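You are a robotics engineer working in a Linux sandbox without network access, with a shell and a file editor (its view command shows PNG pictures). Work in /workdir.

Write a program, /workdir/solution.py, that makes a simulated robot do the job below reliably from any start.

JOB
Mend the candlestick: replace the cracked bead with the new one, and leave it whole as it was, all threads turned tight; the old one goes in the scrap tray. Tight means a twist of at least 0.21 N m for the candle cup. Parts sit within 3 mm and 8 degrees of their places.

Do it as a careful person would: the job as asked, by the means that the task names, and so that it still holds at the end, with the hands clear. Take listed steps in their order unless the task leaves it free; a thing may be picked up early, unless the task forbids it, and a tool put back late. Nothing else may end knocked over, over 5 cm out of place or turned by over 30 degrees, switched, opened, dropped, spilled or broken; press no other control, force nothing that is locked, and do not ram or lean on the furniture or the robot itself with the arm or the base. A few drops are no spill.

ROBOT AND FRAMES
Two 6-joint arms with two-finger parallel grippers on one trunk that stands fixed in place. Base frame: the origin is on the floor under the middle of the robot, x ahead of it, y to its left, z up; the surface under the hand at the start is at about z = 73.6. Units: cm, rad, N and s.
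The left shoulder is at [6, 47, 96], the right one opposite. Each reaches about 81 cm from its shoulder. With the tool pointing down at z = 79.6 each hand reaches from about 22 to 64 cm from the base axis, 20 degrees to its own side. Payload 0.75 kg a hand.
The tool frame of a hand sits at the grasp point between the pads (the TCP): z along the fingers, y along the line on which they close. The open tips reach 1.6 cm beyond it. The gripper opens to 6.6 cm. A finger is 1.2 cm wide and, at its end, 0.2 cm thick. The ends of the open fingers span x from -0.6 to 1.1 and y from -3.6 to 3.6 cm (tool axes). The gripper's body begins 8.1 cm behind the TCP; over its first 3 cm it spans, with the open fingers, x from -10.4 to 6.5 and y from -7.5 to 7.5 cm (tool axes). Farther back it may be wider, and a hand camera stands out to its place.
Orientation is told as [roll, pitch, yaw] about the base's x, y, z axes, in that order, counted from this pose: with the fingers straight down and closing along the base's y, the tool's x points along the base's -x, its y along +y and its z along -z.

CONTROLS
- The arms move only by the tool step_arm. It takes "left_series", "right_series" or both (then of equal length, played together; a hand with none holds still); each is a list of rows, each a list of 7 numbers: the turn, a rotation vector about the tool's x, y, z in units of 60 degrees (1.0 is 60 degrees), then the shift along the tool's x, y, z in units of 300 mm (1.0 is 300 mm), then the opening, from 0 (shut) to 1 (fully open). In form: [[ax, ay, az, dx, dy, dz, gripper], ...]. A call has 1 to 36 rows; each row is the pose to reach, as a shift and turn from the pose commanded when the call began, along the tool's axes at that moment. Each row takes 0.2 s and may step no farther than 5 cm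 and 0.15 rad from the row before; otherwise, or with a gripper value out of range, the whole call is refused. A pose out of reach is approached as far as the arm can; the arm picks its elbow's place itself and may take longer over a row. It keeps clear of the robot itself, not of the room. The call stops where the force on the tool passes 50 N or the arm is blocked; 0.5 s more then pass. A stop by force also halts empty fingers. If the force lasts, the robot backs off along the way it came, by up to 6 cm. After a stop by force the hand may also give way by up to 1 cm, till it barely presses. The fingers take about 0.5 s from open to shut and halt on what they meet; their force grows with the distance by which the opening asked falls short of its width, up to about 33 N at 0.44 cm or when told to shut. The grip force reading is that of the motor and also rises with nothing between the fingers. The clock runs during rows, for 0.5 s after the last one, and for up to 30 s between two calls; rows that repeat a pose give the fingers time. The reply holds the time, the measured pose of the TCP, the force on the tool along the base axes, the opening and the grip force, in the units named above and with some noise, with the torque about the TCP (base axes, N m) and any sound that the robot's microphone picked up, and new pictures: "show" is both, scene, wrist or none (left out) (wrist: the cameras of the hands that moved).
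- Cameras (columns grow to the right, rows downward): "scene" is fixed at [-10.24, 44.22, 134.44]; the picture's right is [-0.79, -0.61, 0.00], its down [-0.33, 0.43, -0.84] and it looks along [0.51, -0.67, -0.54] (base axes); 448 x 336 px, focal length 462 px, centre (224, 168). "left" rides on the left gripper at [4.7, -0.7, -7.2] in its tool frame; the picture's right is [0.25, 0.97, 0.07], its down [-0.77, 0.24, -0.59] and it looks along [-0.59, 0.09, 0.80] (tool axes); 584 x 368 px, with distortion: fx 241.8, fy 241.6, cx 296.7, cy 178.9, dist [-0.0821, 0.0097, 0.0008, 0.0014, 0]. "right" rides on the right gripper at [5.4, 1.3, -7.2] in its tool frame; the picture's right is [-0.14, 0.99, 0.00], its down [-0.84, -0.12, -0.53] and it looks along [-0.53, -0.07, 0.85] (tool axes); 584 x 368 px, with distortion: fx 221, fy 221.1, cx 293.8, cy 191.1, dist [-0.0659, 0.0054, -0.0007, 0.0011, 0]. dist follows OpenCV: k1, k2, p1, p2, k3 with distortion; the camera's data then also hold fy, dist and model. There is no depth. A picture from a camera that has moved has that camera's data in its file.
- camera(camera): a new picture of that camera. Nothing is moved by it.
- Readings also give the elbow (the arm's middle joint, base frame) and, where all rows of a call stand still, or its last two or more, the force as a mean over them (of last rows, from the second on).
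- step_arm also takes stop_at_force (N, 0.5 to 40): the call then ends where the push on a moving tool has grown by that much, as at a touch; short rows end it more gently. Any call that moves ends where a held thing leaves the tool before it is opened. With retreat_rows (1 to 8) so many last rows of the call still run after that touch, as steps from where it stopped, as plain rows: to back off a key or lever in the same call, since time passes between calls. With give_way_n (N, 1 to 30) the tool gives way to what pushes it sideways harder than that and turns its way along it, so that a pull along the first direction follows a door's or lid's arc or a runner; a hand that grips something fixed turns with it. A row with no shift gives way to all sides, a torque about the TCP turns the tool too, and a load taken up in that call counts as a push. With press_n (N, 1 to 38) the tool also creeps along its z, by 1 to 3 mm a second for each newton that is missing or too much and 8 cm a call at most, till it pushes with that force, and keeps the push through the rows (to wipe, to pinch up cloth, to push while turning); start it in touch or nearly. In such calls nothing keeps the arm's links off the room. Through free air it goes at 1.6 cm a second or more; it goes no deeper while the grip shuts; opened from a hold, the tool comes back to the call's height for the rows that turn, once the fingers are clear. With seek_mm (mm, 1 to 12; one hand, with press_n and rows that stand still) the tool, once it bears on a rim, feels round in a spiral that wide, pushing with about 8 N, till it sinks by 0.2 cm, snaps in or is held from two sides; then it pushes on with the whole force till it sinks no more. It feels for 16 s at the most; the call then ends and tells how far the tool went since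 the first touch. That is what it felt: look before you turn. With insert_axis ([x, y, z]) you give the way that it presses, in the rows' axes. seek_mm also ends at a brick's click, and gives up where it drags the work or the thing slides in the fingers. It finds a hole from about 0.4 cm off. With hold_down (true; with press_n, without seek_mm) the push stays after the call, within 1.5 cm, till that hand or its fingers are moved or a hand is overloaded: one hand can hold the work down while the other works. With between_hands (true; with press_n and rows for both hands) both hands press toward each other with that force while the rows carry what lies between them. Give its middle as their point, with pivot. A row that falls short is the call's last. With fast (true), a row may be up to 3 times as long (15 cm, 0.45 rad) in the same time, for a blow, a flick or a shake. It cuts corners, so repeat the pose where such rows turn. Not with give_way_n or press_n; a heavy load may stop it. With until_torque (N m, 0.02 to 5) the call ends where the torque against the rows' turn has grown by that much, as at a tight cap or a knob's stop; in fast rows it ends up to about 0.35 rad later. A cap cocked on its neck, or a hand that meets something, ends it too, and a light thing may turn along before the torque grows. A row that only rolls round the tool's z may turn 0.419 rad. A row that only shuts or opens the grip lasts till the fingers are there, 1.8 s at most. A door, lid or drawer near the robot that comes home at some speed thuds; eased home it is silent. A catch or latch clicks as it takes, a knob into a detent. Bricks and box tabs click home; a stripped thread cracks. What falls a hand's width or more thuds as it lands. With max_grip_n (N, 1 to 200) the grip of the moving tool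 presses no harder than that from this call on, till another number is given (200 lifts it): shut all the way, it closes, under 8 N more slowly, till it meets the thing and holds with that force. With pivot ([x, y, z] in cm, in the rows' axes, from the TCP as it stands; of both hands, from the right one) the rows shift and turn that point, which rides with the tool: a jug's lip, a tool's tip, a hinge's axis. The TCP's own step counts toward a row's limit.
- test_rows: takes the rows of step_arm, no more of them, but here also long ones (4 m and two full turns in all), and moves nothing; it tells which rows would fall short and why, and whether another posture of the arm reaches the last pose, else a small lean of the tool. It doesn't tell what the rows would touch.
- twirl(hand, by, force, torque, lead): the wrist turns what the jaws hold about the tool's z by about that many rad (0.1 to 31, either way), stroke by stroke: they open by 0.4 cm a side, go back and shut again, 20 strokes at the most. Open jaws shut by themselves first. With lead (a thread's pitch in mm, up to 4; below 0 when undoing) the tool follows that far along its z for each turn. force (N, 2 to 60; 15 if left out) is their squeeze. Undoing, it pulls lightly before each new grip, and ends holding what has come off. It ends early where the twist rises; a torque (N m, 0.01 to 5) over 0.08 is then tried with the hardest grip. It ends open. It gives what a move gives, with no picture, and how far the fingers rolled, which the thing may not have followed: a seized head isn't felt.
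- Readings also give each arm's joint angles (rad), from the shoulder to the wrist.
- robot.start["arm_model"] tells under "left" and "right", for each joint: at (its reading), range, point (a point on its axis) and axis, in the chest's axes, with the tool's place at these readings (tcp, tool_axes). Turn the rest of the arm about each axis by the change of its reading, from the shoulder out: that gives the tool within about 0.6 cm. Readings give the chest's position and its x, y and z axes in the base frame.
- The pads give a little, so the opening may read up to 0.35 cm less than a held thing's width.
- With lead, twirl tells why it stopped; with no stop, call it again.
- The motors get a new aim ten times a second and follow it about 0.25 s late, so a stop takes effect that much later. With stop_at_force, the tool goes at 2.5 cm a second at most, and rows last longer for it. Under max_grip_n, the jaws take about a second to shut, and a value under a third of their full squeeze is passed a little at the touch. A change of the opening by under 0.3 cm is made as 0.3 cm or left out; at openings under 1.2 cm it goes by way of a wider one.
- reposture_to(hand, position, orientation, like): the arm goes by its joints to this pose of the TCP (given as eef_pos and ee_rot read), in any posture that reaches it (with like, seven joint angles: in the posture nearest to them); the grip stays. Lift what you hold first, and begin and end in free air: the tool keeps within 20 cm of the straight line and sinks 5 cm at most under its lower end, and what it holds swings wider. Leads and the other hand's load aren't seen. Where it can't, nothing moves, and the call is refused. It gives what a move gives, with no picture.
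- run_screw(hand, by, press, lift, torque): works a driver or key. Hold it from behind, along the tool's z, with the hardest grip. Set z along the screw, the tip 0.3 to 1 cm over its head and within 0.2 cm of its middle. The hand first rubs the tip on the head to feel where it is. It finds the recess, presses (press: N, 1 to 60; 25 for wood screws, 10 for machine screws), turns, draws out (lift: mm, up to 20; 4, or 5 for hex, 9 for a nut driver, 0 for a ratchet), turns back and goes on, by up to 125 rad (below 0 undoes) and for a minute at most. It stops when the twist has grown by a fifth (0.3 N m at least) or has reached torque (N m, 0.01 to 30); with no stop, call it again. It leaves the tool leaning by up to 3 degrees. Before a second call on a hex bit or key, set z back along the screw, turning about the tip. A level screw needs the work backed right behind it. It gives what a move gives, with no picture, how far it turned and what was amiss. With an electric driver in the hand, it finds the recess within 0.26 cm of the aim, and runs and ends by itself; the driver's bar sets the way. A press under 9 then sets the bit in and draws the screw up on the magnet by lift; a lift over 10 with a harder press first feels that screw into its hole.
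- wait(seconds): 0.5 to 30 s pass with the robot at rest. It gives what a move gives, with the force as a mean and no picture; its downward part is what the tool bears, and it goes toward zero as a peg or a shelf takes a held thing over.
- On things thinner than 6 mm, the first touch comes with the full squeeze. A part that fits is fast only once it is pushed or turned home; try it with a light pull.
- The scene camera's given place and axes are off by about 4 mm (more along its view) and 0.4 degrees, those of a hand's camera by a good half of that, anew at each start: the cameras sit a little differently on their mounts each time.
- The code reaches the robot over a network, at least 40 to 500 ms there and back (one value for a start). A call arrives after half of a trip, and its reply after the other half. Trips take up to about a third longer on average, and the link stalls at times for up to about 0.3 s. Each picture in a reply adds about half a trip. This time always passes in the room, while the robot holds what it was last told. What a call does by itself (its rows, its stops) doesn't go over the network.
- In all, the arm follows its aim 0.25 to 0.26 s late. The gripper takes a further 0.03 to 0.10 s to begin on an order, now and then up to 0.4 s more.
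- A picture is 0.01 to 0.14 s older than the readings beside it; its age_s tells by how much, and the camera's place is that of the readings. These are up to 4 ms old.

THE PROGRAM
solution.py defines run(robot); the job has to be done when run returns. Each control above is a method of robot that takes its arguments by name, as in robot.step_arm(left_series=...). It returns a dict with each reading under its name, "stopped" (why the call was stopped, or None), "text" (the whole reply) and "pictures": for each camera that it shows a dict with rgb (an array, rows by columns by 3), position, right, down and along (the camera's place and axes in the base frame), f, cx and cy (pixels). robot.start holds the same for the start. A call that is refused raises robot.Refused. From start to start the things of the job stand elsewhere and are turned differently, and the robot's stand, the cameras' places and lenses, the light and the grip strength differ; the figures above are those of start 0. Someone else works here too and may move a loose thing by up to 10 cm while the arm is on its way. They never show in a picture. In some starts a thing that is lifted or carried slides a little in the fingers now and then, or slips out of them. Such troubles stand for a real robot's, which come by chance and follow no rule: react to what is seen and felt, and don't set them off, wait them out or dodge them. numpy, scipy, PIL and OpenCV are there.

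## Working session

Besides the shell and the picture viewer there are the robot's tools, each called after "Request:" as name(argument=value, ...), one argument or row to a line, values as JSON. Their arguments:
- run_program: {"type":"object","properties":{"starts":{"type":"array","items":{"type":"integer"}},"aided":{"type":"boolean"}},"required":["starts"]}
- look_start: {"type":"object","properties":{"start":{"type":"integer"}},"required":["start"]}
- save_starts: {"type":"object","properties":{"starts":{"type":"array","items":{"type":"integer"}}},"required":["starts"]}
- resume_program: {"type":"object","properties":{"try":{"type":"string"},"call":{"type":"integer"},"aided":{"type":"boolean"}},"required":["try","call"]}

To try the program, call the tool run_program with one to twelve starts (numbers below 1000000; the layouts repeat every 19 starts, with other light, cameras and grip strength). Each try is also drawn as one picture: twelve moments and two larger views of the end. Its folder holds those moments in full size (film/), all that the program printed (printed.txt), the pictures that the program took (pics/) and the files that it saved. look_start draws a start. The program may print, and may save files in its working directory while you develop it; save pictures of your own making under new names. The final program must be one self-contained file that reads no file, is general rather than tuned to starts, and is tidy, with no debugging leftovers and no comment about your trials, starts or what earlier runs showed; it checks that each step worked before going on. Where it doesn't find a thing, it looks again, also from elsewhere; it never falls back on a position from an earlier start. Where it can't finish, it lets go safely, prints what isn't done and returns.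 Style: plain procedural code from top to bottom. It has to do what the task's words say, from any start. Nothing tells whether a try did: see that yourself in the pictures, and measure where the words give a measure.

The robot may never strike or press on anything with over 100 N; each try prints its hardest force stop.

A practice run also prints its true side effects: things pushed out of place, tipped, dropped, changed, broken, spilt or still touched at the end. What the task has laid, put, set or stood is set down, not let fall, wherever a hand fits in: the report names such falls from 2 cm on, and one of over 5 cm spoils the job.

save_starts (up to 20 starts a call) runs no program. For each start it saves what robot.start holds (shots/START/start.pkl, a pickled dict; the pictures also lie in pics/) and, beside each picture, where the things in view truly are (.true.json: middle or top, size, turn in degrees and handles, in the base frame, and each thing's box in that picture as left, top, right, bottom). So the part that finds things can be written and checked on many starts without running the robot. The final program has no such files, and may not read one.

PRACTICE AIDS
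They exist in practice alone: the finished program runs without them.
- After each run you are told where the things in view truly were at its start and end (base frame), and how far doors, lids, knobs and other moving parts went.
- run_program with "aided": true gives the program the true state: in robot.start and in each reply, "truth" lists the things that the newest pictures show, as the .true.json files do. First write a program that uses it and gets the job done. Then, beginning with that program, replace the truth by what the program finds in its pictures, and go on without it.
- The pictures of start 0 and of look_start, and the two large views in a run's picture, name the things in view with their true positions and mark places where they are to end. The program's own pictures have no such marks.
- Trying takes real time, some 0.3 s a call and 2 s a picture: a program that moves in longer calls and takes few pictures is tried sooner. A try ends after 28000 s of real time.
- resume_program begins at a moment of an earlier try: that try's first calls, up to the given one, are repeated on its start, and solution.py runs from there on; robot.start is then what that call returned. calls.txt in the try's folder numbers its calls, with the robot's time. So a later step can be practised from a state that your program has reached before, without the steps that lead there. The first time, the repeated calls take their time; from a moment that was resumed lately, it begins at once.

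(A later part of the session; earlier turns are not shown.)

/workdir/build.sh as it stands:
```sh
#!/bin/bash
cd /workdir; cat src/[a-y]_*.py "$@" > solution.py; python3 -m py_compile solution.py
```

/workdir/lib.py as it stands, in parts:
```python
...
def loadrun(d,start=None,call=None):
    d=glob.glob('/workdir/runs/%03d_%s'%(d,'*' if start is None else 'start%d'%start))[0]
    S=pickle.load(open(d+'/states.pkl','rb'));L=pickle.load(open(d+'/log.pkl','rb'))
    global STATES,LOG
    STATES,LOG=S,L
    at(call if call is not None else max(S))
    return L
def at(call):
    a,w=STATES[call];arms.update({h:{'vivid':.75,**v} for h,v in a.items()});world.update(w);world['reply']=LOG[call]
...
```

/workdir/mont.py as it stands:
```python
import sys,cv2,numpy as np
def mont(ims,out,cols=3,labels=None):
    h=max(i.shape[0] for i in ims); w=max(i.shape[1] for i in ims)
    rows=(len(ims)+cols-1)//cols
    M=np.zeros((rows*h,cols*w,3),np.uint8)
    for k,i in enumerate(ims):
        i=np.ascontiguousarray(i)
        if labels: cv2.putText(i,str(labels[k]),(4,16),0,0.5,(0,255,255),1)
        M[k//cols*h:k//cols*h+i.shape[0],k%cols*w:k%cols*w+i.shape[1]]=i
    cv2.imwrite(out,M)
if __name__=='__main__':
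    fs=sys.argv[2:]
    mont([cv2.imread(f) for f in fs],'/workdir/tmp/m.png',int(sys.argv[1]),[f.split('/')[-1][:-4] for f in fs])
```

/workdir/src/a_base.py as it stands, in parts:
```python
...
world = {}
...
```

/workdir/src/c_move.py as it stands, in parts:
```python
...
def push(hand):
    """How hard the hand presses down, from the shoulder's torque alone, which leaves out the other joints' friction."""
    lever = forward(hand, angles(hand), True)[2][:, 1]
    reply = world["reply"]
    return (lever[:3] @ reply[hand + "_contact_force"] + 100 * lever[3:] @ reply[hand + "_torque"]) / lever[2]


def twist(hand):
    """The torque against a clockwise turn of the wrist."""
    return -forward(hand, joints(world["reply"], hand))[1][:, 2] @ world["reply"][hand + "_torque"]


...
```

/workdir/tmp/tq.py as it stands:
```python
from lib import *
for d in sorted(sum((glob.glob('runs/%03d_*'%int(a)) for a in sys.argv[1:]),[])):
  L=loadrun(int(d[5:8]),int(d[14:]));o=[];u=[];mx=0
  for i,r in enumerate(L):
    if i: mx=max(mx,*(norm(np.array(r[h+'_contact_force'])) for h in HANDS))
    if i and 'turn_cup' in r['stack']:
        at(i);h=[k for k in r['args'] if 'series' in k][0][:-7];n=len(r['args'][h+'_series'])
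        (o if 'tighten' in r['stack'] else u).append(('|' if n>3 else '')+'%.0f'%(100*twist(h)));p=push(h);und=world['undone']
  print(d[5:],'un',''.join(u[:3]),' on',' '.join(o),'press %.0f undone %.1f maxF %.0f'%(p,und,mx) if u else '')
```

Request:
run_program(
  starts=[2099,2091,2098,2096,2093,2094,2100,2106,2118,2110,2117,2104],
)

```text
start 2099: the program ran to its end; ended at 1163 s after 542 calls; force stops 0; side effects: none; picture: runs/036_start2099/film.png
truly, at the start (base frame, cm): candlestick foot middle [47.6, 8.5, 82.2], turned -27.0 degrees; brass spacer middle [47.6, 8.5, 78.9], turned -27.0 degrees; large blue bead middle [47.6, 8.5, 80.7], turned -27.0 degrees; new bead middle [40.1, 16.0, 77.2], turned -58.0 degrees; large blue bead middle [47.6, 8.5, 86.4], turned -27.0 degrees; candle cup middle [47.6, 8.5, 89.6], turned -27.0 degrees; cracked bead middle [47.6, 8.5, 83.6], turned -27.0 degrees; scrap tray top [52.1, -6.9, 76.0], turned 48.0 degrees; label middle [28.4, 29.8, 79.8], turned -50.0 degrees; scrap tray middle [52.1, -6.9, 76.9], turned 48.0 degrees; label feeder middle [33.2, 33.8, 79.7], turned -50.0 degrees; repair board middle [46.9, 3.1, 75.2], turned -54.0 degrees; mailer right inner wall middle [26.1, 39.4, 74.9], turned to -0.0 degrees (shut 90.0, open 0.0); mailer right wall top middle [23.6, 40.8, 74.9], turned to -0.0 degrees (shut 90.0, open 0.0); mailer right front ear middle [16.6, 36.1, 74.9], turned to -0.0 degrees (shut 90.0, open 0.0); mailer right outer wall middle [21.1, 42.3, 74.9], turned to -0.0 degrees (shut 90.0, open 0.0)
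truly, at the end (base frame, cm): candlestick foot middle [48.0, 8.3, 82.2], turned -35.0 degrees; brass spacer middle [48.0, 8.3, 78.9], turned -35.0 degrees; large blue bead middle [48.0, 8.3, 80.7], turned -35.0 degrees; new bead middle [48.0, 8.3, 83.5], turned -160.0 degrees; large blue bead middle [48.0, 8.2, 86.4], turned 146.0 degrees; candle cup middle [48.0, 8.3, 89.6], turned -104.0 degrees; cracked bead middle [52.2, -7.0, 77.6], turned -142.0 degrees; scrap tray top [51.9, -7.0, 76.0], turned 48.0 degrees; label feeder middle [33.2, 33.8, 79.7], turned -50.0 degrees; label middle [28.4, 29.8, 79.8], turned -50.0 degrees; mailer right inner wall middle [26.1, 39.4, 74.9], turned to -0.0 degrees (shut 90.0, open 0.0); mailer right wall top middle [23.6, 40.8, 74.9], turned to -0.0 degrees (shut 90.0, open 0.0); mailer right back ear middle [24.3, 49.3, 74.9], turned to 0.0 degrees (shut 90.0, open 0.0); mailer right outer wall middle [21.1, 42.3, 74.9], turned to -0.0 degrees (shut 90.0, open 0.0); mailer right lid wing middle [27.7, 56.6, 74.9], turned to 0.0 degrees (shut 90.0, open 0.0); mailer right front ear middle [16.6, 36.1, 74.9], turned to -0.0 degrees (shut 90.0, open 0.0)
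truly, parts that move: mailer right inner wall turns from 90 (shut) to 0 (open) degrees: -0 at the start, -0 to -0 on the way, -0 at the end; mailer right wall top turns from 90 (shut) to 0 (open) degrees: -0 at the start, -0 to -0 on the way, -0 at the end; mailer right front ear turns from 90 (shut) to 0 (open) degrees: -0 at the start, -0 to -0 on the way, -0 at the end; mailer right outer wall turns from 90 (shut) to 0 (open) degrees: -0 at the start, -0 to -0 on the way, -0 at the end; mailer right back ear turns from 90 (shut) to 0 (open) degrees: 0 at the start, 0 to 0 on the way, 0 at the end; mailer right lid wing turns from 90 (shut) to 0 (open) degrees: 0 at the start, 0 to 0 on the way, 0 at the end; mailer back wall turns from 90 (shut) to 0 (open) degrees: -0 at the start, -0 to -0 on the way, -0 at the end; mailer front wall turns from 90 (shut) to 0 (open) degrees: 0 at the start, 0 to 0 on the way, 0 at the end
The candlestick is mended.
real 1113 cpu 23

start 2091: the program ran to its end; ended at 943 s after 450 calls; force stops 0; side effects: none; picture: runs/036_start2091/film.png
truly, at the start (base frame, cm): candlestick foot middle [40.7, 12.3, 81.9], turned -68.0 degrees; brass spacer middle [40.7, 12.3, 78.5], turned -68.0 degrees; large blue bead middle [40.7, 12.3, 80.4], turned -68.0 degrees; new bead middle [33.5, 22.7, 76.6], turned -58.0 degrees; large blue bead middle [40.7, 12.3, 86.3], turned -68.0 degrees; candle cup middle [40.7, 12.3, 89.7], turned -68.0 degrees; cracked bead middle [40.7, 12.3, 83.3], turned -68.0 degrees; scrap tray top [54.7, -0.9, 75.4], turned 131.0 degrees; label middle [25.3, 32.7, 79.3], turned -49.0 degrees; label feeder middle [30.0, 36.8, 79.1], turned -49.0 degrees; repair board middle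 [42.3, 8.7, 74.6], turned -49.0 degrees; scrap tray middle [54.7, -0.9, 76.2], turned 131.0 degrees; mailer tuck flap middle [19.5, 45.3, 74.3], turned to -0.0 degrees (shut 90.0, open 0.0)
truly, at the end (base frame, cm): candlestick foot middle [41.5, 11.9, 81.9], turned -70.0 degrees; brass spacer middle [41.5, 12.0, 78.5], turned -70.0 degrees; large blue bead middle [41.5, 11.9, 80.4], turned -70.0 degrees; new bead middle [41.5, 11.9, 83.3], turned -66.0 degrees; large blue bead middle [41.6, 11.9, 86.3], turned -68.0 degrees; candle cup middle [41.5, 11.9, 89.7], turned -152.0 degrees; cracked bead middle [54.9, -1.5, 77.0], turned -66.0 degrees; scrap tray top [54.9, -1.1, 75.4], turned 131.0 degrees; label feeder middle [30.0, 36.8, 79.1], turned -49.0 degrees; label middle [25.3, 32.7, 79.3], turned -49.0 degrees; mailer leaflet middle [33.2, 77.1, 87.5], turned -49.0 degrees
truly, parts that move: mailer tuck flap turns from 90 (shut) to 0 (open) degrees: -0 at the start, -0 to -0 on the way, -0 at the end; mailer lid turns from 90 (shut) to 0 (open) degrees: -0 at the start, -0 to -0 on the way, -0 at the end; mailer left lid wing turns from 90 (shut) to 0 (open) degrees: 0 at the start, 0 to 0 on the way, 0 at the end
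The candlestick is mended.
real 948 cpu 20

start 2098: the program ran to its end; ended at 1137 s after 540 calls; force stops 0; side effects: none; picture: runs/036_start2098/film.png
truly, at the start (base frame, cm): candlestick foot middle [42.0, -0.8, 81.2], turned -69.0 degrees; brass spacer middle [42.0, -0.8, 77.8], turned -69.0 degrees; large blue bead middle [42.0, -0.8, 79.6], turned -69.0 degrees; new bead middle [36.7, 8.3, 75.9], turned -37.0 degrees; large blue bead middle [42.0, -0.8, 85.6], turned -69.0 degrees; candle cup middle [42.0, -0.8, 88.9], turned -69.0 degrees; cracked bead middle [42.0, -0.8, 82.6], turned -69.0 degrees; scrap tray top [57.6, 4.6, 74.7], turned -61.0 degrees; label middle [28.0, 24.3, 78.5], turned -45.0 degrees; label feeder middle [32.4, 28.7, 78.4], turned -45.0 degrees; repair board middle [49.7, -1.5, 73.9], turned -40.0 degrees; mailer right back ear middle [19.2, 33.1, 73.6], turned to 0.0 degrees (shut 90.0, open 0.0); scrap tray middle [57.6, 4.6, 75.6], turned -61.0 degrees; mailer right lid wing middle [24.6, 39.1, 73.6], turned to 0.0 degrees (shut 90.0, open 0.0); candlestick leaflet middle [64.9, 27.5, 86.7], turned -46.0 degrees; mailer back wall middle [12.2, 41.0, 73.6], turned to -0.0 degrees (shut 90.0, open 0.0)
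truly, at the end (base frame, cm): candlestick foot middle [40.6, -2.7, 81.2], turned -63.0 degrees; brass spacer middle [40.7, -2.7, 77.8], turned -63.0 degrees; large blue bead middle [40.7, -2.7, 79.6], turned -63.0 degrees; new bead middle [40.7, -2.7, 82.6], turned -16.0 degrees; large blue bead middle [40.6, -2.8, 85.6], turned 57.0 degrees; candle cup middle [40.6, -2.7, 88.9], turned 58.0 degrees; cracked bead middle [57.7, 4.6, 76.3], turned -17.0 degrees; scrap tray top [57.6, 4.7, 74.7], turned -61.0 degrees; label feeder middle [32.4, 28.7, 78.4], turned -45.0 degrees; label middle [28.0, 24.3, 78.5], turned -45.0 degrees; candlestick leaflet middle [64.9, 27.5, 86.7], turned -46.0 degrees; mailer right inner wall middle [18.0, 23.1, 73.6], turned to -0.0 degrees (shut 90.0, open 0.0); mailer right wall top middle [16.1, 25.2, 73.6], turned to -0.0 degrees (shut 90.0, open 0.0); mailer right outer wall middle [14.1, 27.4, 73.6], turned to -0.0 degrees (shut 90.0, open 0.0)
truly, parts that move: mailer right back ear turns from 90 (shut) to 0 (open) degrees: 0 at the start, 0 to 0 on the way, 0 at the end; mailer right lid wing turns from 90 (shut) to 0 (open) degrees: 0 at the start, 0 to 0 on the way, 0 at the end; mailer back wall turns from 90 (shut) to 0 (open) degrees: -0 at the start, -0 to -0 on the way, -0 at the end; mailer right inner wall turns from 90 (shut) to 0 (open) degrees: -0 at the start, -0 to -0 on the way, -0 at the end; mailer right wall top turns from 90 (shut) to 0 (open) degrees: -0 at the start, -0 to -0 on the way, -0 at the end; mailer right outer wall turns from 90 (shut) to 0 (open) degrees: -0 at the start, -0 to -0 on the way, -0 at the end; mailer tuck flap turns from 90 (shut) to 0 (open) degrees: -0 at the start, -0 to -0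 on the way, -0 at the end; mailer lid turns from 90 (shut) to 0 (open) degrees: -0 at the start, -0 to -0 on the way, -0 at the end
The candlestick is mended.
real 1229 cpu 26

start 2096: the program ran to its end; ended at 1091 s after 534 calls; force stops 0; side effects: none; picture: runs/036_start2096/film.png
truly, at the start (base frame, cm): candlestick foot middle [47.3, 8.2, 81.1], turned -43.0 degrees; brass spacer middle [47.3, 8.2, 77.8], turned -43.0 degrees; large blue bead middle [47.3, 8.2, 79.6], turned -43.0 degrees; new bead middle [45.9, 19.0, 75.9], turned -54.0 degrees; large blue bead middle [47.3, 8.2, 85.5], turned -43.0 degrees; candle cup middle [47.3, 8.2, 88.8], turned -43.0 degrees; cracked bead middle [47.3, 8.2, 82.5], turned -43.0 degrees; scrap tray top [59.2, 16.6, 74.8], turned 1.0 degrees; label middle [30.2, 37.3, 78.7], turned -51.0 degrees; label feeder middle [35.0, 41.2, 78.6], turned -51.0 degrees; repair board middle [55.1, 5.6, 74.0], turned -59.0 degrees; mailer right lid wing middle [28.7, 50.7, 73.7], turned to 0.0 degrees (shut 90.0, open 0.0); scrap tray middle [59.2, 16.6, 75.7], turned 1.0 degrees; mailer right back ear middle [20.7, 49.6, 73.7], turned to 0.0 degrees (shut 90.0, open 0.0); mailer tuck flap middle [35.6, 60.6, 73.7], turned to -0.0 degrees (shut 90.0, open 0.0); mailer lid middle [28.3, 60.4, 73.7], turned to -0.0 degrees (shut 90.0, open 0.0)
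truly, at the end (base frame, cm): candlestick foot middle [47.5, 7.8, 81.1], turned -42.0 degrees; brass spacer middle [47.5, 7.8, 77.8], turned -42.0 degrees; large blue bead middle [47.5, 7.9, 79.6], turned -42.0 degrees; new bead middle [47.5, 7.8, 82.5], turned 170.0 degrees; large blue bead middle [47.5, 7.8, 85.5], turned 141.0 degrees; candle cup middle [47.5, 7.8, 88.8], turned -146.0 degrees; cracked bead middle [59.5, 16.5, 76.3], turned -23.0 degrees; scrap tray top [59.3, 16.5, 74.8], turned 1.0 degrees; label feeder middle [35.0, 41.2, 78.6], turned -51.0 degrees; scrap tray middle [59.3, 16.5, 75.7], turned 1.0 degrees
truly, parts that move: mailer right lid wing turns from 90 (shut) to 0 (open) degrees: 0 at the start, 0 to 0 on the way, 0 at the end; mailer right back ear turns from 90 (shut) to 0 (open) degrees: 0 at the start, 0 to 0 on the way, 0 at the end; mailer tuck flap turns from 90 (shut) to 0 (open) degrees: -0 at the start, -0 to -0 on the way, -0 at the end; mailer lid turns from 90 (shut) to 0 (open) degrees: -0 at the start, -0 to -0 on the way, -0 at the end; mailer back wall turns from 90 (shut) to 0 (open) degrees: -0 at the start, -0 to -0 on the way, -0 at the end; mailer right inner wall turns from 90 (shut) to 0 (open) degrees: -0 at the start, -0 to -0 on the way, -0 at the end; mailer right wall top turns from 90 (shut) to 0 (open) degrees: -0 at the start, -0 to -0 on the way, -0 at the end; mailer right outer wall turns from 90 (shut) to 0 (open) degrees: -0 at the start, -0 to -0 on the way, -0 at the end
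Trying to thread the new bead: the new bead isn't where it lay.
Trying to thread the new bead: the new bead slipped out of the fingers.
The candlestick is mended.
real 1125 cpu 23

start 2093: the program ran to its end; ended at 1013 s after 487 calls; force stops 0; side effects: none; picture: runs/036_start2093/film.png
truly, at the start (base frame, cm): candlestick foot middle [38.5, -13.0, 80.7], turned -88.0 degrees; brass spacer middle [38.5, -13.0, 77.5], turned -88.0 degrees; large blue bead middle [38.5, -13.0, 79.3], turned -88.0 degrees; new bead middle [34.7, 4.0, 75.8], turned -70.0 degrees; large blue bead middle [38.5, -13.0, 84.9], turned -88.0 degrees; candle cup middle [38.5, -13.0, 88.0], turned -88.0 degrees; cracked bead middle [38.5, -13.0, 82.1], turned -88.0 degrees; scrap tray top [51.6, -7.0, 74.7], turned 49.0 degrees; label middle [42.1, 23.6, 78.5], turned -87.0 degrees; repair board middle [40.1, -9.4, 73.9], turned -83.0 degrees; scrap tray middle [51.6, -7.0, 75.6], turned 49.0 degrees; label feeder middle [48.3, 23.9, 78.4], turned -87.0 degrees; mailer right inner wall middle [32.3, 34.0, 73.6], turned to -0.0 degrees (shut 90.0, open 0.0); mailer right wall top middle [33.6, 36.5, 73.6], turned to -0.0 degrees (shut 90.0, open 0.0); mailer right lid wing middle [49.6, 33.4, 73.6], turned to 0.0 degrees (shut 90.0, open 0.0); mailer right back ear middle [42.1, 36.3, 73.6], turned to 0.0 degrees (shut 90.0, open 0.0)
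truly, at the end (base frame, cm): candlestick foot middle [38.5, -13.0, 80.7], turned -102.0 degrees; brass spacer middle [38.5, -13.0, 77.5], turned -102.0 degrees; large blue bead middle [38.6, -13.0, 79.3], turned -102.0 degrees; new bead middle [38.6, -13.0, 82.1], turned -129.0 degrees; large blue bead middle [38.5, -13.0, 84.8], turned -102.0 degrees; candle cup middle [38.5, -13.0, 88.0], turned 55.0 degrees; cracked bead middle [51.9, -7.0, 76.2], turned -93.0 degrees; scrap tray top [51.7, -7.0, 74.7], turned 49.0 degrees; mailer right outer wall middle [35.0, 39.1, 73.6], turned to -0.0 degrees (shut 90.0, open 0.0); mailer right back ear middle [42.1, 36.3, 73.6], turned to 0.0 degrees (shut 90.0, open 0.0); mailer middle [40.1, 49.2, 73.6], turned -117.0 degrees; mailer back wall middle [47.1, 45.6, 73.6], turned to -0.0 degrees (shut 90.0, open 0.0); label middle [42.1, 23.6, 78.5], turned -87.0 degrees; mailer right inner wall middle [32.3, 34.0, 73.6], turned to -0.0 degrees (shut 90.0, open 0.0); mailer right lid wing middle [49.6, 33.4, 73.6], turned to 0.0 degrees (shut 90.0, open 0.0); mailer lid middle [53.9, 42.1, 73.6], turned to -0.0 degrees (shut 90.0, open 0.0)
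truly, parts that move: mailer right inner wall turns from 90 (shut) to 0 (open) degrees: -0 at the start, -0 to -0 on the way, -0 at the end; mailer right wall top turns from 90 (shut) to 0 (open) degrees: -0 at the start, -0 to -0 on the way, -0 at the end; mailer right lid wing turns from 90 (shut) to 0 (open) degrees: 0 at the start, 0 to 0 on the way, 0 at the end; mailer right back ear turns from 90 (shut) to 0 (open) degrees: 0 at the start, 0 to 0 on the way, 0 at the end; mailer back wall turns from 90 (shut) to 0 (open) degrees: -0 at the start, -0 to -0 on the way, -0 at the end; mailer lid turns from 90 (shut) to 0 (open) degrees: -0 at the start, -0 to -0 on the way, -0 at the end; mailer tuck flap turns from 90 (shut) to 0 (open) degrees: -0 at the start, -0 to -0 on the way, -0 at the end; mailer right outer wall turns from 90 (shut) to 0 (open) degrees: -0 at the start, -0 to -0 on the way, -0 at the end
The candlestick is mended.
real 986 cpu 21

start 2094: the program ran to its end; ended at 1359 s after 604 calls; force stops 0; side effects: none; picture: runs/036_start2094/film.png
truly, at the start (base frame, cm): candlestick foot middle [41.7, -1.6, 80.4], turned -61.0 degrees; brass spacer middle [41.7, -1.6, 77.2], turned -61.0 degrees; large blue bead middle [41.7, -1.6, 79.0], turned -61.0 degrees; new bead middle [43.9, 6.6, 75.4], turned -81.0 degrees; large blue bead middle [41.7, -1.6, 84.6], turned -61.0 degrees; candle cup middle [41.7, -1.6, 87.8], turned -61.0 degrees; cracked bead middle [41.7, -1.6, 81.8], turned -61.0 degrees; scrap tray top [48.3, -18.0, 74.3], turned -155.0 degrees; label middle [43.3, 22.7, 78.1], turned -88.0 degrees; label feeder middle [49.5, 22.9, 78.0], turned -88.0 degrees; repair board middle [44.8,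 -7.4, 73.5], turned -93.0 degrees; scrap tray middle [48.3, -18.0, 75.1], turned -155.0 degrees; mailer right front ear middle [40.4, 40.5, 73.2], turned to -0.0 degrees (shut 90.0, open 0.0); candlestick leaflet middle [71.6, -0.3, 86.3], turned -86.0 degrees; mailer right inner wall middle [50.4, 39.5, 73.2], turned to -0.0 degrees (shut 90.0, open 0.0); mailer right wall top middle [48.7, 41.8, 73.2], turned to -0.0 degrees (shut 90.0, open 0.0)
truly, at the end (base frame, cm): candlestick foot middle [40.8, -2.4, 80.4], turned -61.0 degrees; brass spacer middle [40.8, -2.5, 77.2], turned -61.0 degrees; large blue bead middle [40.8, -2.5, 79.0], turned -60.0 degrees; new bead middle [40.8, -2.5, 81.8], turned -70.0 degrees; large blue bead middle [40.8, -2.5, 84.6], turned 180.0 degrees; candle cup middle [40.8, -2.4, 87.8], turned 92.0 degrees; cracked bead middle [48.3, -18.0, 75.8], turned -137.0 degrees; scrap tray top [48.4, -17.9, 74.3], turned -155.0 degrees; mailer right front ear middle [40.4, 40.5, 73.2], turned to -0.0 degrees (shut 90.0, open 0.0); mailer front wall middle [34.3, 49.1, 73.2], turned to 0.0 degrees (shut 90.0, open 0.0); mailer right outer wall middle [47.1, 44.2, 73.2], turned to -0.0 degrees (shut 90.0, open 0.0); mailer right wall top middle [48.7, 41.8, 73.2], turned to -0.0 degrees (shut 90.0, open 0.0); mailer middle [40.7, 53.5, 73.2], turned -55.0 degrees; label middle [43.3, 22.7, 78.1], turned -88.0 degrees; mailer right inner wall middle [50.4, 39.5, 73.2], turned to -0.0 degrees (shut 90.0, open 0.0); mailer right back ear middle [52.9, 49.2, 73.2], turned to 0.0 degrees (shut 90.0, open 0.0)
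truly, parts that move: mailer right front ear turns from 90 (shut) to 0 (open) degrees: -0 at the start, -0 to -0 on the way, -0 at the end; mailer right inner wall turns from 90 (shut) to 0 (open) degrees: -0 at the start, -0 to -0 on the way, -0 at the end; mailer right wall top turns from 90 (shut) to 0 (open) degrees: -0 at the start, -0 to -0 on the way, -0 at the end; mailer right outer wall turns from 90 (shut) to 0 (open) degrees: -0 at the start, -0 to -0 on the way, -0 at the end; mailer front wall turns from 90 (shut) to 0 (open) degrees: 0 at the start, 0 to 0 on the way, 0 at the end; mailer right back ear turns from 90 (shut) to 0 (open) degrees: 0 at the start, 0 to 0 on the way, 0 at the end
Trying to thread the new bead: the new bead isn't where it lay.
The candlestick is mended.
real 1286 cpu 31

start 2100: the program ran to its end; ended at 985 s after 473 calls; force stops 0; side effects: none; picture: runs/036_start2100/film.png
truly, at the start (base frame, cm): candlestick foot middle [37.2, -12.5, 81.7], turned -118.0 degrees; brass spacer middle [37.2, -12.5, 78.3], turned -118.0 degrees; large blue bead middle [37.2, -12.5, 80.2], turned -118.0 degrees; new bead middle [33.2, 5.0, 76.5], turned -84.0 degrees; large blue bead middle [37.2, -12.5, 86.1], turned -118.0 degrees; candle cup middle [37.2, -12.5, 89.4], turned -118.0 degrees; cracked bead middle [37.2, -12.5, 83.1], turned -118.0 degrees; scrap tray top [25.1, 10.8, 75.3], turned 177.0 degrees; scrap tray middle [25.1, 10.8, 76.3], turned 177.0 degrees; label middle [34.0, 20.8, 79.1], turned -85.0 degrees; label feeder middle [40.1, 21.4, 79.0], turned -85.0 degrees; candlestick leaflet middle [64.5, -14.9, 87.3], turned -71.0 degrees; repair board middle [34.4, -11.4, 74.5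], turned -83.0 degrees; mailer right front ear middle [27.8, 32.0, 74.2], turned to -0.0 degrees (shut 90.0, open 0.0); mailer right inner wall middle [37.9, 31.5, 74.2], turned to -0.0 degrees (shut 90.0, open 0.0); mailer right wall top middle [36.1, 33.8, 74.2], turned to -0.0 degrees (shut 90.0, open 0.0)
truly, at the end (base frame, cm): candlestick foot middle [37.4, -12.4, 81.7], turned -118.0 degrees; brass spacer middle [37.4, -12.4, 78.3], turned -118.0 degrees; large blue bead middle [37.4, -12.4, 80.2], turned -118.0 degrees; new bead middle [37.3, -12.4, 83.1], turned -159.0 degrees; large blue bead middle [37.4, -12.4, 86.1], turned -118.0 degrees; candle cup middle [37.4, -12.4, 89.4], turned 2.0 degrees; cracked bead middle [25.2, 10.5, 76.9], turned 146.0 degrees; mailer right outer wall middle [34.3, 36.1, 74.2], turned to -0.0 degrees (shut 90.0, open 0.0); mailer right wall top middle [36.1, 33.8, 74.2], turned to -0.0 degrees (shut 90.0, open 0.0); mailer right inner wall middle [37.9, 31.5, 74.2], turned to -0.0 degrees (shut 90.0, open 0.0); label middle [34.0, 20.8, 79.1], turned -85.0 degrees; mailer right front ear middle [27.8, 32.0, 74.2], turned to -0.0 degrees (shut 90.0, open 0.0); label feeder middle [40.1, 21.4, 79.0], turned -85.0 degrees; mailer leaflet middle [66.2, 52.4, 87.3], turned -85.0 degrees; repair board middle [34.5, -11.3, 74.5], turned -83.0 degrees; candlestick leaflet middle [64.5, -14.9, 87.3], turned -71.0 degrees
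truly, parts that move: mailer right front ear turns from 90 (shut) to 0 (open) degrees: -0 at the start, -0 to -0 on the way, -0 at the end; mailer right inner wall turns from 90 (shut) to 0 (open) degrees: -0 at the start, -0 to -0 on the way, -0 at the end; mailer right wall top turns from 90 (shut) to 0 (open) degrees: -0 at the start, -0 to -0 on the way, -0 at the end; mailer right outer wall turns from 90 (shut) to 0 (open) degrees: -0 at the start, -0 to -0 on the way, -0 at the end; mailer back wall turns from 90 (shut) to 0 (open) degrees: -0 at the start, -0 to -0 on the way, -0 at the end; mailer right back ear turns from 90 (shut) to 0 (open) degrees: 0 at the start, 0 to 0 on the way, 0 at the end; mailer right lid wing turns from 90 (shut) to 0 (open) degrees: 0 at the start, 0 to 0 on the way, 0 at the end; mailer lid turns from 90 (shut) to 0 (open) degrees: -0 at the start, -0 to -0 on the way, -0 at the end
The candlestick is mended.
real 1036 cpu 20

start 2106: the program ran to its end; ended at 987 s after 473 calls; force stops 0; side effects: none; picture: runs/036_start2106/film.png
truly, at the start (base frame, cm): candlestick foot middle [35.8, 1.9, 80.7], turned -117.0 degrees; brass spacer middle [35.8, 1.9, 77.5], turned -117.0 degrees; large blue bead middle [35.8, 1.9, 79.3], turned -117.0 degrees; new bead middle [35.9, 10.7, 75.8], turned -94.0 degrees; large blue bead middle [35.8, 1.9, 84.8], turned -117.0 degrees; candle cup middle [35.8, 1.9, 88.0], turned -117.0 degrees; cracked bead middle [35.8, 1.9, 82.1], turned -117.0 degrees; scrap tray top [36.3, -14.1, 74.7], turned -175.0 degrees; label middle [35.3, 25.2, 78.6], turned -85.0 degrees; label feeder middle [41.5, 25.7, 78.5], turned -85.0 degrees; scrap tray middle [36.3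, -14.1, 75.5], turned -175.0 degrees; mailer right inner wall middle [38.0, 39.9, 73.7], turned to -0.0 degrees (shut 90.0, open 0.0); repair board middle [34.6, -4.9, 73.9], turned -85.0 degrees; mailer right wall top middle [35.9, 41.8, 73.7], turned to -0.0 degrees (shut 90.0, open 0.0); mailer right front ear middle [28.0, 38.9, 73.7], turned to -0.0 degrees (shut 90.0, open 0.0); mailer right outer wall middle [33.8, 43.9, 73.7], turned to -0.0 degrees (shut 90.0, open 0.0)
truly, at the end (base frame, cm): candlestick foot middle [35.7, 1.7, 80.7], turned -95.0 degrees; brass spacer middle [35.7, 1.8, 77.5], turned -95.0 degrees; large blue bead middle [35.7, 1.8, 79.3], turned -95.0 degrees; new bead middle [35.7, 1.7, 82.1], turned 138.0 degrees; large blue bead middle [35.7, 1.7, 84.8], turned -3.0 degrees; candle cup middle [35.7, 1.7, 88.0], turned -82.0 degrees; cracked bead middle [36.6, -14.5, 76.2], turned -74.0 degrees; scrap tray top [36.3, -14.3, 74.7], turned -175.0 degrees; label middle [35.3, 25.2, 78.6], turned -85.0 degrees; label feeder middle [41.5, 25.7, 78.5], turned -85.0 degrees; scrap tray middle [36.3, -14.3, 75.5], turned -175.0 degrees; mailer leaflet middle [67.9, 56.4, 86.8], turned -85.0 degrees
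truly, parts that move: mailer right inner wall turns from 90 (shut) to 0 (open) degrees: -0 at the start, -0 to -0 on the way, -0 at the end; mailer right wall top turns from 90 (shut) to 0 (open) degrees: -0 at the start, -0 to -0 on the way, -0 at the end; mailer right front ear turns from 90 (shut) to 0 (open) degrees: -0 at the start, -0 to -0 on the way, -0 at the end; mailer right outer wall turns from 90 (shut) to 0 (open) degrees: -0 at the start, -0 to -0 on the way, -0 at the end; mailer right back ear turns from 90 (shut) to 0 (open) degrees: 0 at the start, 0 to 0 on the way, 0 at the end; mailer right lid wing turns from 90 (shut) to 0 (open) degrees: 0 at the start, 0 to 0 on the way, 0 at the end; mailer front wall turns from 90 (shut) to 0 (open) degrees: 0 at the start, 0 to 0 on the way, 0 at the end; mailer lid turns from 90 (shut) to 0 (open) degrees: -0 at the start, -0 to -0 on the way, -0 at the end
The candlestick is mended.
real 1016 cpu 29

start 2118: the program ran to its end; ended at 1280 s after 555 calls; force stops 0; side effects: none; picture: runs/036_start2118/film.png
truly, at the start (base frame, cm): candlestick foot middle [47.6, 8.5, 82.2], turned -27.0 degrees; brass spacer middle [47.6, 8.5, 78.9], turned -27.0 degrees; large blue bead middle [47.6, 8.5, 80.7], turned -27.0 degrees; new bead middle [40.1, 16.0, 77.2], turned -58.0 degrees; large blue bead middle [47.6, 8.5, 86.4], turned -27.0 degrees; candle cup middle [47.6, 8.5, 89.6], turned -27.0 degrees; cracked bead middle [47.6, 8.5, 83.6], turned -27.0 degrees; scrap tray top [52.1, -6.9, 76.0], turned 48.0 degrees; scrap tray middle [52.1, -6.9, 76.9], turned 48.0 degrees; repair board middle [46.9, 3.1, 75.2], turned -54.0 degrees; label middle [28.4, 29.8, 79.8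], turned -50.0 degrees; label feeder middle [33.2, 33.8, 79.7], turned -50.0 degrees; mailer right inner wall middle [26.1, 39.4, 74.9], turned to -0.0 degrees (shut 90.0, open 0.0); mailer right wall top middle [23.6, 40.8, 74.9], turned to -0.0 degrees (shut 90.0, open 0.0); mailer right outer wall middle [21.1, 42.3, 74.9], turned to -0.0 degrees (shut 90.0, open 0.0)
truly, at the end (base frame, cm): candlestick foot middle [47.5, 8.2, 82.2], turned 138.0 degrees; brass spacer middle [47.6, 8.1, 78.9], turned 138.0 degrees; large blue bead middle [47.5, 8.1, 80.7], turned 138.0 degrees; new bead middle [47.5, 8.1, 83.5], turned -152.0 degrees; large blue bead middle [47.5, 8.2, 86.4], turned -42.0 degrees; candle cup middle [47.5, 8.2, 89.6], turned -98.0 degrees; cracked bead middle [52.2, -7.0, 77.6], turned 83.0 degrees; scrap tray top [52.3, -7.0, 76.0], turned 47.0 degrees; label feeder middle [33.2, 33.8, 79.7], turned -50.0 degrees; label middle [28.4, 29.8, 79.8], turned -50.0 degrees; mailer right inner wall middle [26.1, 39.4, 74.9], turned to -0.0 degrees (shut 90.0, open 0.0); mailer right wall top middle [23.6, 40.8, 74.9], turned to -0.0 degrees (shut 90.0, open 0.0); mailer right back ear middle [24.3, 49.3, 74.9], turned to 0.0 degrees (shut 90.0, open 0.0); mailer right outer wall middle [21.1, 42.3, 74.9], turned to -0.0 degrees (shut 90.0, open 0.0); mailer right lid wing middle [27.7, 56.6, 74.9], turned to 0.0 degrees (shut 90.0, open 0.0); mailer right front ear middle [16.6, 36.1, 74.9], turned to -0.0 degrees (shut 90.0, open 0.0)
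truly, parts that move: mailer right inner wall turns from 90 (shut) to 0 (open) degrees: -0 at the start, -0 to -0 on the way, -0 at the end; mailer right wall top turns from 90 (shut) to 0 (open) degrees: -0 at the start, -0 to -0 on the way, -0 at the end; mailer right outer wall turns from 90 (shut) to 0 (open) degrees: -0 at the start, -0 to -0 on the way, -0 at the end; mailer right back ear turns from 90 (shut) to 0 (open) degrees: 0 at the start, 0 to 0 on the way, 0 at the end; mailer right lid wing turns from 90 (shut) to 0 (open) degrees: 0 at the start, 0 to 0 on the way, 0 at the end; mailer right front ear turns from 90 (shut) to 0 (open) degrees: -0 at the start, -0 to -0 on the way, -0 at the end; mailer back wall turns from 90 (shut) to 0 (open) degrees: -0 at the start, -0 to -0 on the way, -0 at the end
The candlestick is mended.
real 1221 cpu 23

start 2110: the program ran to its end; ended at 1176 s after 456 calls; force stops 0; side effects: none; picture: runs/036_start2110/film.png
truly, at the start (base frame, cm): candlestick foot middle [40.8, 12.3, 81.9], turned -68.0 degrees; brass spacer middle [40.8, 12.3, 78.5], turned -68.0 degrees; large blue bead middle [40.8, 12.3, 80.4], turned -68.0 degrees; new bead middle [33.5, 22.7, 76.6], turned -58.0 degrees; large blue bead middle [40.8, 12.3, 86.3], turned -68.0 degrees; candle cup middle [40.8, 12.3, 89.7], turned -68.0 degrees; cracked bead middle [40.8, 12.3, 83.3], turned -68.0 degrees; scrap tray top [54.7, -0.9, 75.4], turned 131.0 degrees; label middle [25.3, 32.7, 79.3], turned -49.0 degrees; repair board middle [42.3, 8.7, 74.6], turned -49.0 degrees; scrap tray middle [54.7, -0.9, 76.2], turned 131.0 degrees; label feeder middle [30.0, 36.8, 79.1], turned -49.0 degrees
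truly, at the end (base frame, cm): candlestick foot middle [40.8, 12.5, 81.9], turned -73.0 degrees; brass spacer middle [40.8, 12.5, 78.5], turned -73.0 degrees; large blue bead middle [40.8, 12.5, 80.4], turned -73.0 degrees; new bead middle [40.8, 12.5, 83.3], turned -67.0 degrees; large blue bead middle [40.8, 12.5, 86.3], turned -73.0 degrees; candle cup middle [40.8, 12.5, 89.7], turned -165.0 degrees; cracked bead middle [54.7, -1.4, 77.0], turned -67.0 degrees; scrap tray top [54.7, -1.0, 75.4], turned 131.0 degrees; label feeder middle [30.0, 36.8, 79.1], turned -49.0 degrees; label middle [25.3, 32.7, 79.3], turned -49.0 degrees; mailer leaflet middle [33.3, 77.1, 87.5], turned -49.0 degrees
truly, parts that move: mailer tuck flap turns from 90 (shut) to 0 (open) degrees: -0 at the start, -0 to -0 on the way, -0 at the end; mailer lid turns from 90 (shut) to 0 (open) degrees: -0 at the start, -0 to -0 on the way, -0 at the end; mailer left lid wing turns from 90 (shut) to 0 (open) degrees: 0 at the start, 0 to 0 on the way, 0 at the end; mailer right lid wing turns from 90 (shut) to 0 (open) degrees: 0 at the start, 0 to 0 on the way, 0 at the end
The candlestick is mended.
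real 1122 cpu 21

start 2117: the program ran to its end; ended at 1349 s after 603 calls; force stops 0; side effects: none; picture: runs/036_start2117/film.png
truly, at the start (base frame, cm): candlestick foot middle [42.0, -0.8, 81.2], turned -69.0 degrees; brass spacer middle [42.0, -0.8, 77.8], turned -69.0 degrees; large blue bead middle [42.0, -0.8, 79.6], turned -69.0 degrees; new bead middle [36.7, 8.3, 75.9], turned -37.0 degrees; large blue bead middle [42.0, -0.8, 85.6], turned -69.0 degrees; candle cup middle [42.0, -0.8, 88.9], turned -69.0 degrees; cracked bead middle [42.0, -0.8, 82.6], turned -69.0 degrees; scrap tray top [57.6, 4.6, 74.7], turned -61.0 degrees; label middle [28.0, 24.3, 78.5], turned -45.0 degrees; label feeder middle [32.4, 28.7, 78.4], turned -45.0 degrees; repair board middle [49.7, -1.5, 73.9], turned -40.0 degrees; mailer right inner wall middle [18.0, 23.1, 73.6], turned to -0.0 degrees (shut 90.0, open 0.0); mailer right wall top middle [16.1, 25.2, 73.6], turned to -0.0 degrees (shut 90.0, open 0.0); mailer right outer wall middle [14.1, 27.4, 73.6], turned to -0.0 degrees (shut 90.0, open 0.0); mailer right back ear middle [19.2, 33.1, 73.6], turned to 0.0 degrees (shut 90.0, open 0.0); scrap tray middle [57.6, 4.6, 75.6], turned -61.0 degrees
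truly, at the end (base frame, cm): candlestick foot middle [41.0, -2.6, 81.2], turned -67.0 degrees; brass spacer middle [40.9, -2.6, 77.8], turned -68.0 degrees; large blue bead middle [41.0, -2.6, 79.6], turned -68.0 degrees; new bead middle [41.0, -2.6, 82.6], turned -153.0 degrees; large blue bead middle [41.0, -2.6, 85.6], turned -9.0 degrees; candle cup middle [41.0, -2.6, 88.9], turned 155.0 degrees; cracked bead middle [57.7, 4.7, 76.3], turned -22.0 degrees; scrap tray top [57.6, 4.7, 74.7], turned -61.0 degrees; label feeder middle [32.4, 28.7, 78.4], turned -45.0 degrees; label middle [28.0, 24.3, 78.5], turned -45.0 degrees; candlestick leaflet middle [64.9, 27.5, 86.7], turned -46.0 degrees; mailer right inner wall middle [18.0, 23.1, 73.6], turned to -0.0 degrees (shut 90.0, open 0.0); mailer right wall top middle [16.1, 25.2, 73.6], turned to -0.0 degrees (shut 90.0, open 0.0); mailer right outer wall middle [14.1, 27.4, 73.6], turned to -0.0 degrees (shut 90.0, open 0.0)
truly, parts that move: mailer right inner wall turns from 90 (shut) to 0 (open) degrees: -0 at the start, -0 to -0 on the way, -0 at the end; mailer right wall top turns from 90 (shut) to 0 (open) degrees: -0 at the start, -0 to -0 on the way, -0 at the end; mailer right outer wall turns from 90 (shut) to 0 (open) degrees: -0 at the start, -0 to -0 on the way, -0 at the end; mailer right back ear turns from 90 (shut) to 0 (open) degrees: 0 at the start, 0 to 0 on the way, 0 at the end; mailer right lid wing turns from 90 (shut) to 0 (open) degrees: 0 at the start, 0 to 0 on the way, 0 at the end; mailer tuck flap turns from 90 (shut) to 0 (open) degrees: -0 at the start, -0 to -0 on the way, -0 at the end; mailer lid turns from 90 (shut) to 0 (open) degrees: -0 at the start, -0 to -0 on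 the way, -0 at the end; mailer back wall turns from 90 (shut) to 0 (open) degrees: -0 at the start, -0 to -0 on the way, -0 at the end
Trying to thread the new bead: the new bead isn't where it lay.
The candlestick is mended.
real 1407 cpu 27

start 2104: the program ran to its end; ended at 1323 s after 572 calls; force stops 0; side effects: none; picture: runs/036_start2104/film.png
truly, at the start (base frame, cm): candlestick foot middle [37.9, -6.0, 81.4], turned -76.0 degrees; brass spacer middle [37.9, -6.0, 78.1], turned -76.0 degrees; large blue bead middle [37.9, -6.0, 79.9], turned -76.0 degrees; new bead middle [31.9, 5.4, 76.2], turned -78.0 degrees; large blue bead middle [37.9, -6.0, 85.8], turned -76.0 degrees; candle cup middle [37.9, -6.0, 89.1], turned -76.0 degrees; cracked bead middle [37.9, -6.0, 82.8], turned -76.0 degrees; scrap tray top [35.3, -19.1, 75.1], turned -160.0 degrees; label middle [35.5, 22.6, 78.9], turned -92.0 degrees; label feeder middle [41.7, 22.4, 78.8], turned -92.0 degrees; scrap tray middle [35.3, -19.1, 76.0], turned -160.0 degrees; repair board middle [31.2, -10.3, 74.3], turned -93.0 degrees; candlestick leaflet middle [60.6, -3.3, 87.1], turned -86.0 degrees; mailer right lid wing middle [37.0, 32.9, 74.0], turned to 0.0 degrees (shut 90.0, open 0.0); mailer tuck flap middle [49.2, 32.4, 74.0], turned to -0.0 degrees (shut 90.0, open 0.0); mailer right back ear middle [31.8, 39.0, 74.0], turned to 0.0 degrees (shut 90.0, open 0.0)
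truly, at the end (base frame, cm): candlestick foot middle [38.5, -5.1, 81.4], turned -84.0 degrees; brass spacer middle [38.5, -5.1, 78.1], turned -84.0 degrees; large blue bead middle [38.5, -5.1, 79.9], turned -84.0 degrees; new bead middle [38.4, -5.1, 82.8], turned -67.0 degrees; large blue bead middle [38.5, -5.1, 85.8], turned 140.0 degrees; candle cup middle [38.5, -5.1, 89.1], turned -148.0 degrees; cracked bead middle [35.7, -18.6, 76.6], turned 7.0 degrees; scrap tray top [35.6, -18.5, 75.1], turned -159.0 degrees; mailer back wall middle [40.6, 44.8, 74.0], turned to -0.0 degrees (shut 90.0, open 0.0); mailer right back ear middle [31.8, 39.0, 74.0], turned to 0.0 degrees (shut 90.0, open 0.0); mailer lid middle [45.0, 38.5, 74.0], turned to -0.0 degrees (shut 90.0, open 0.0); mailer right lid wing middle [37.0, 32.9, 74.0], turned to 0.0 degrees (shut 90.0, open 0.0); label middle [35.5, 22.6, 78.9], turned -92.0 degrees; mailer tuck flap middle [49.2, 32.4, 74.0], turned to -0.0 degrees (shut 90.0, open 0.0); label feeder middle [41.7, 22.4, 78.8], turned -92.0 degrees; scrap tray middle [35.6, -18.5, 76.0], turned -159.0 degrees
truly, parts that move: mailer right lid wing turns from 90 (shut) to 0 (open) degrees: 0 at the start, 0 to 0 on the way, 0 at the end; mailer tuck flap turns from 90 (shut) to 0 (open) degrees: -0 at the start, -0 to -0 on the way, -0 at the end; mailer right back ear turns from 90 (shut) to 0 (open) degrees: 0 at the start, 0 to 0 on the way, 0 at the end; mailer right inner wall turns from 90 (shut) to 0 (open) degrees: -0 at the start, -0 to -0 on the way, -0 at the end; mailer lid turns from 90 (shut) to 0 (open) degrees: -0 at the start, -0 to -0 on the way, -0 at the end; mailer back wall turns from 90 (shut) to 0 (open) degrees: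 -0 at the start, -0 to -0 on the way, -0 at the end; mailer right outer wall turns from 90 (shut) to 0 (open) degrees: -0 at the start, -0 to -0 on the way, -0 at the end; mailer left back ear turns from 90 (shut) to 0 (open) degrees: 0 at the start, 0 to 0 on the way, 0 at the end
Trying to thread the blue bead: the blue bead isn't where it lay.
The candlestick is mended.
real 1270 cpu 26
```

```bash
cd /workdir && python3 tmp/tq.py 36; python3 - <<'E'
from lib import *
L=loadrun(36,2118)
for i,r in enumerate(L):
    if 'turn_cup' in r.get('stack',[]):
        h='left';at(i-1);p0=push(h);t0=twist(h);at(i);print(i,'push %.1f -> %.1f twist %.2f -> %.2f'%(p0,push(h),t0,twist(h)),'undone %.1f'%world['undone'],(r['stopped'] or '')[:30])
E
```

```text
036_start2091 un |1|-5|-1  on |1 |-3 |1 |20 29 35 press 12 undone 10.0 maxF 17
036_start2093 un |-3|-7|-5  on |5 |2 |1 |7 |7 |-17 18 24 26 30 30 32 32 32 34 36 press 9 undone 1.4 maxF 15
036_start2094 un |1|-3|-2  on |-3 |-1 |2 |3 |4 |-13 24 21 29 35 press 15 undone 4.2 maxF 18
036_start2096 un |-5|-2|-1  on |6 |9 |3 |2 |3 |-17 22 24 28 34 38 press 17 undone 0.2 maxF 18
036_start2098 un |-2|-4|-5  on |3 |2 |1 |2 |4 |-16 17 21 25 27 30 33 34 press 9 undone 0.9 maxF 19
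036_start2099 un |-7|-0|-3  on |2 |1 |0 |2 |-0 |-20 15 15 22 25 30 37 press 16 undone 2.2 maxF 18
036_start2100 un |-7|-2|-4  on |4 |4 |1 |6 |-17 19 27 28 33 36 press 12 undone 7.2 maxF 16
036_start2104 un |-7|-4|-4  on |5 |3 |7 |3 |6 |-13 22 22 28 30 33 35 35 press 10 undone 3.8 maxF 17
036_start2106 un |-6|-4|-1  on |4 |2 |8 |6 |-13 20 25 29 32 34 38 press 12 undone 5.7 maxF 19
036_start2110 un |-0|1|-3  on |0 |1 |2 |17 19 21 25 26 30 34 press 11 undone 9.7 maxF 17
036_start2117 un |-6|-6|-5  on |7 |4 |9 |3 |4 |-18 18 23 28 35 34 press 10 undone 1.2 maxF 17
036_start2118 un |-6|-4|-1  on |4 |3 |8 |-0 |3 |-9 19 20 32 32 34 press 8 undone 2.3 maxF 17
71 push 12.5 -> 11.8 twist -0.03 -> -0.06 undone 0.7 
77 push 3.7 -> 0.2 twist -0.00 -> -0.04 undone 5.9 
86 push 4.1 -> -0.1 twist 0.01 -> -0.01 undone 11.2 
100 push 12.5 -> 12.4 twist 0.01 -> -0.02 undone 16.4 
107 push 3.5 -> -0.2 twist -0.03 -> -0.03 undone 21.6 
120 push 10.1 -> 10.4 twist -0.01 -> -0.00 undone 26.9 
131 push 10.2 -> 10.7 twist -0.01 -> -0.08 undone 31.0 
480 push 13.3 -> 2.8 twist -0.02 -> 0.04 undone 25.8 
492 push 10.1 -> 2.0 twist 0.03 -> 0.03 undone 20.5 
502 push 6.1 -> 6.2 twist -0.00 -> 0.08 undone 15.3 
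513 push 10.1 -> 1.4 twist 0.01 -> -0.00 undone 10.0 
525 push 8.7 -> 15.2 twist 0.02 -> 0.03 undone 4.8 
534 push 13.3 -> -4.1 twist 0.01 -> -0.09 undone 2.6 stopped in row 17 (left hand):
544 push 15.6 -> 7.2 twist -0.02 -> 0.19 undone 2.5 
545 push 7.2 -> 7.5 twist 0.19 -> 0.20 undone 2.5 
546 push 7.5 -> 7.0 twist 0.20 -> 0.32 undone 2.4 
547 push 7.0 -> 8.3 twist 0.32 -> 0.32 undone 2.3 
548 push 8.3 -> 7.5 twist 0.32 -> 0.34 undone 2.3 
```

```bash
cd /workdir && grep -h '!' runs/03[256]_*/notes.txt | sed -E 's/^[0-9]+ +//; s/[0-9.]+/N/g' | cut -c1-130 | sort | uniq -c | sort -rn | head; ./build.sh && cp solution.py old/final2.py && cp -r src old/src6 && wc -l solution.py && grep -nE "open\(|pickle|truth|note\(" solution.py; sed -n '/^def first_sight/,/^def learn_colours/p;/^def survey/,/^def chart/p' solution.py
```

```text
     19 ! stopped in row N (right hand): the torque grew by the amount asked; the commanded pose is now the measured one
      7 ! stopped in row N (left hand): the torque grew by the amount asked; the commanded pose is now the measured one
      2 ! stopped in row N (left hand): the held thing left the tool; the commanded pose is now the measured one
1348 solution.py
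def first_sight(view):
    """The candlestick in a view of unknown colours, or None: the fingers give the grey, and several hues are tried."""
    fingers = view["rgb"][cv2.dilate(view["free"], np.ones((25, 25))) < 0.5] + 1
    arm, found = arms[view["hand"]], []
    for shift in (-7, 7, 0):
        arm.update(white=np.median(fingers / fingers.mean(1, keepdims=True), axis=0), hues=HUES + shift)
        classify(view)
        found.append(spot_candlestick(view, WHOLE, ROUGH))
    return max(filter(None, found), key=lambda stick: stick["match"], default=None)


def learn_colours(hand, sightings):
def survey():
    """Find the candlestick, calibrate both arms on it, and map the board."""
    world["scale"] = 0.96
    for arm in arms.values():
        arm.update(white=np.ones(3), hues=HUES, vivid=0.68, offset=np.zeros(6), shift=np.zeros(3))
    views = [make_view(world["robot"].start, hand) for hand in HANDS]
    seen = list(filter(None, map(first_sight, views))) or [next(filter(None, map(first_sight, sweep(HANDS))), None)]
    require(seen[0], "the candlestick isn't to be seen")
    place, sightings = max(seen, key=lambda stick: stick["match"])["at"], []
    for hand in sorted(HANDS, key=lambda hand: -distance(hand, place)):
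        taken = [look_at(hand, place, spin, back) for spin, back in [(0, 20), (-45, 15), (45, 15), (0, 11)]]
        if hand == nearer(place):
            taken += [look_at(hand, place, spin) for spin in (-120, 120)]
        locate_camera(hand, taken)
        for view in taken:
            place_camera(view)
        found = [(view, stick) for view, stick in zip(taken, map(first_sight, taken)) if stick]
        require(len(found) >= 2, f"the {hand} camera doesn't make out the candlestick")
        learn_colours(hand, found)
        sightings += [(view, fit([view], stick, ROUGH, (5, 3, 2))) for view, stick in found]
        views += taken
    calibrate(sightings)
    world["bench"] = world["stick"]["at"][2]
    for view in views:
        place_camera(view)
        classify(view)
    map_board(views)
    spot_tray(views)


def chart(views, layer, height):
```

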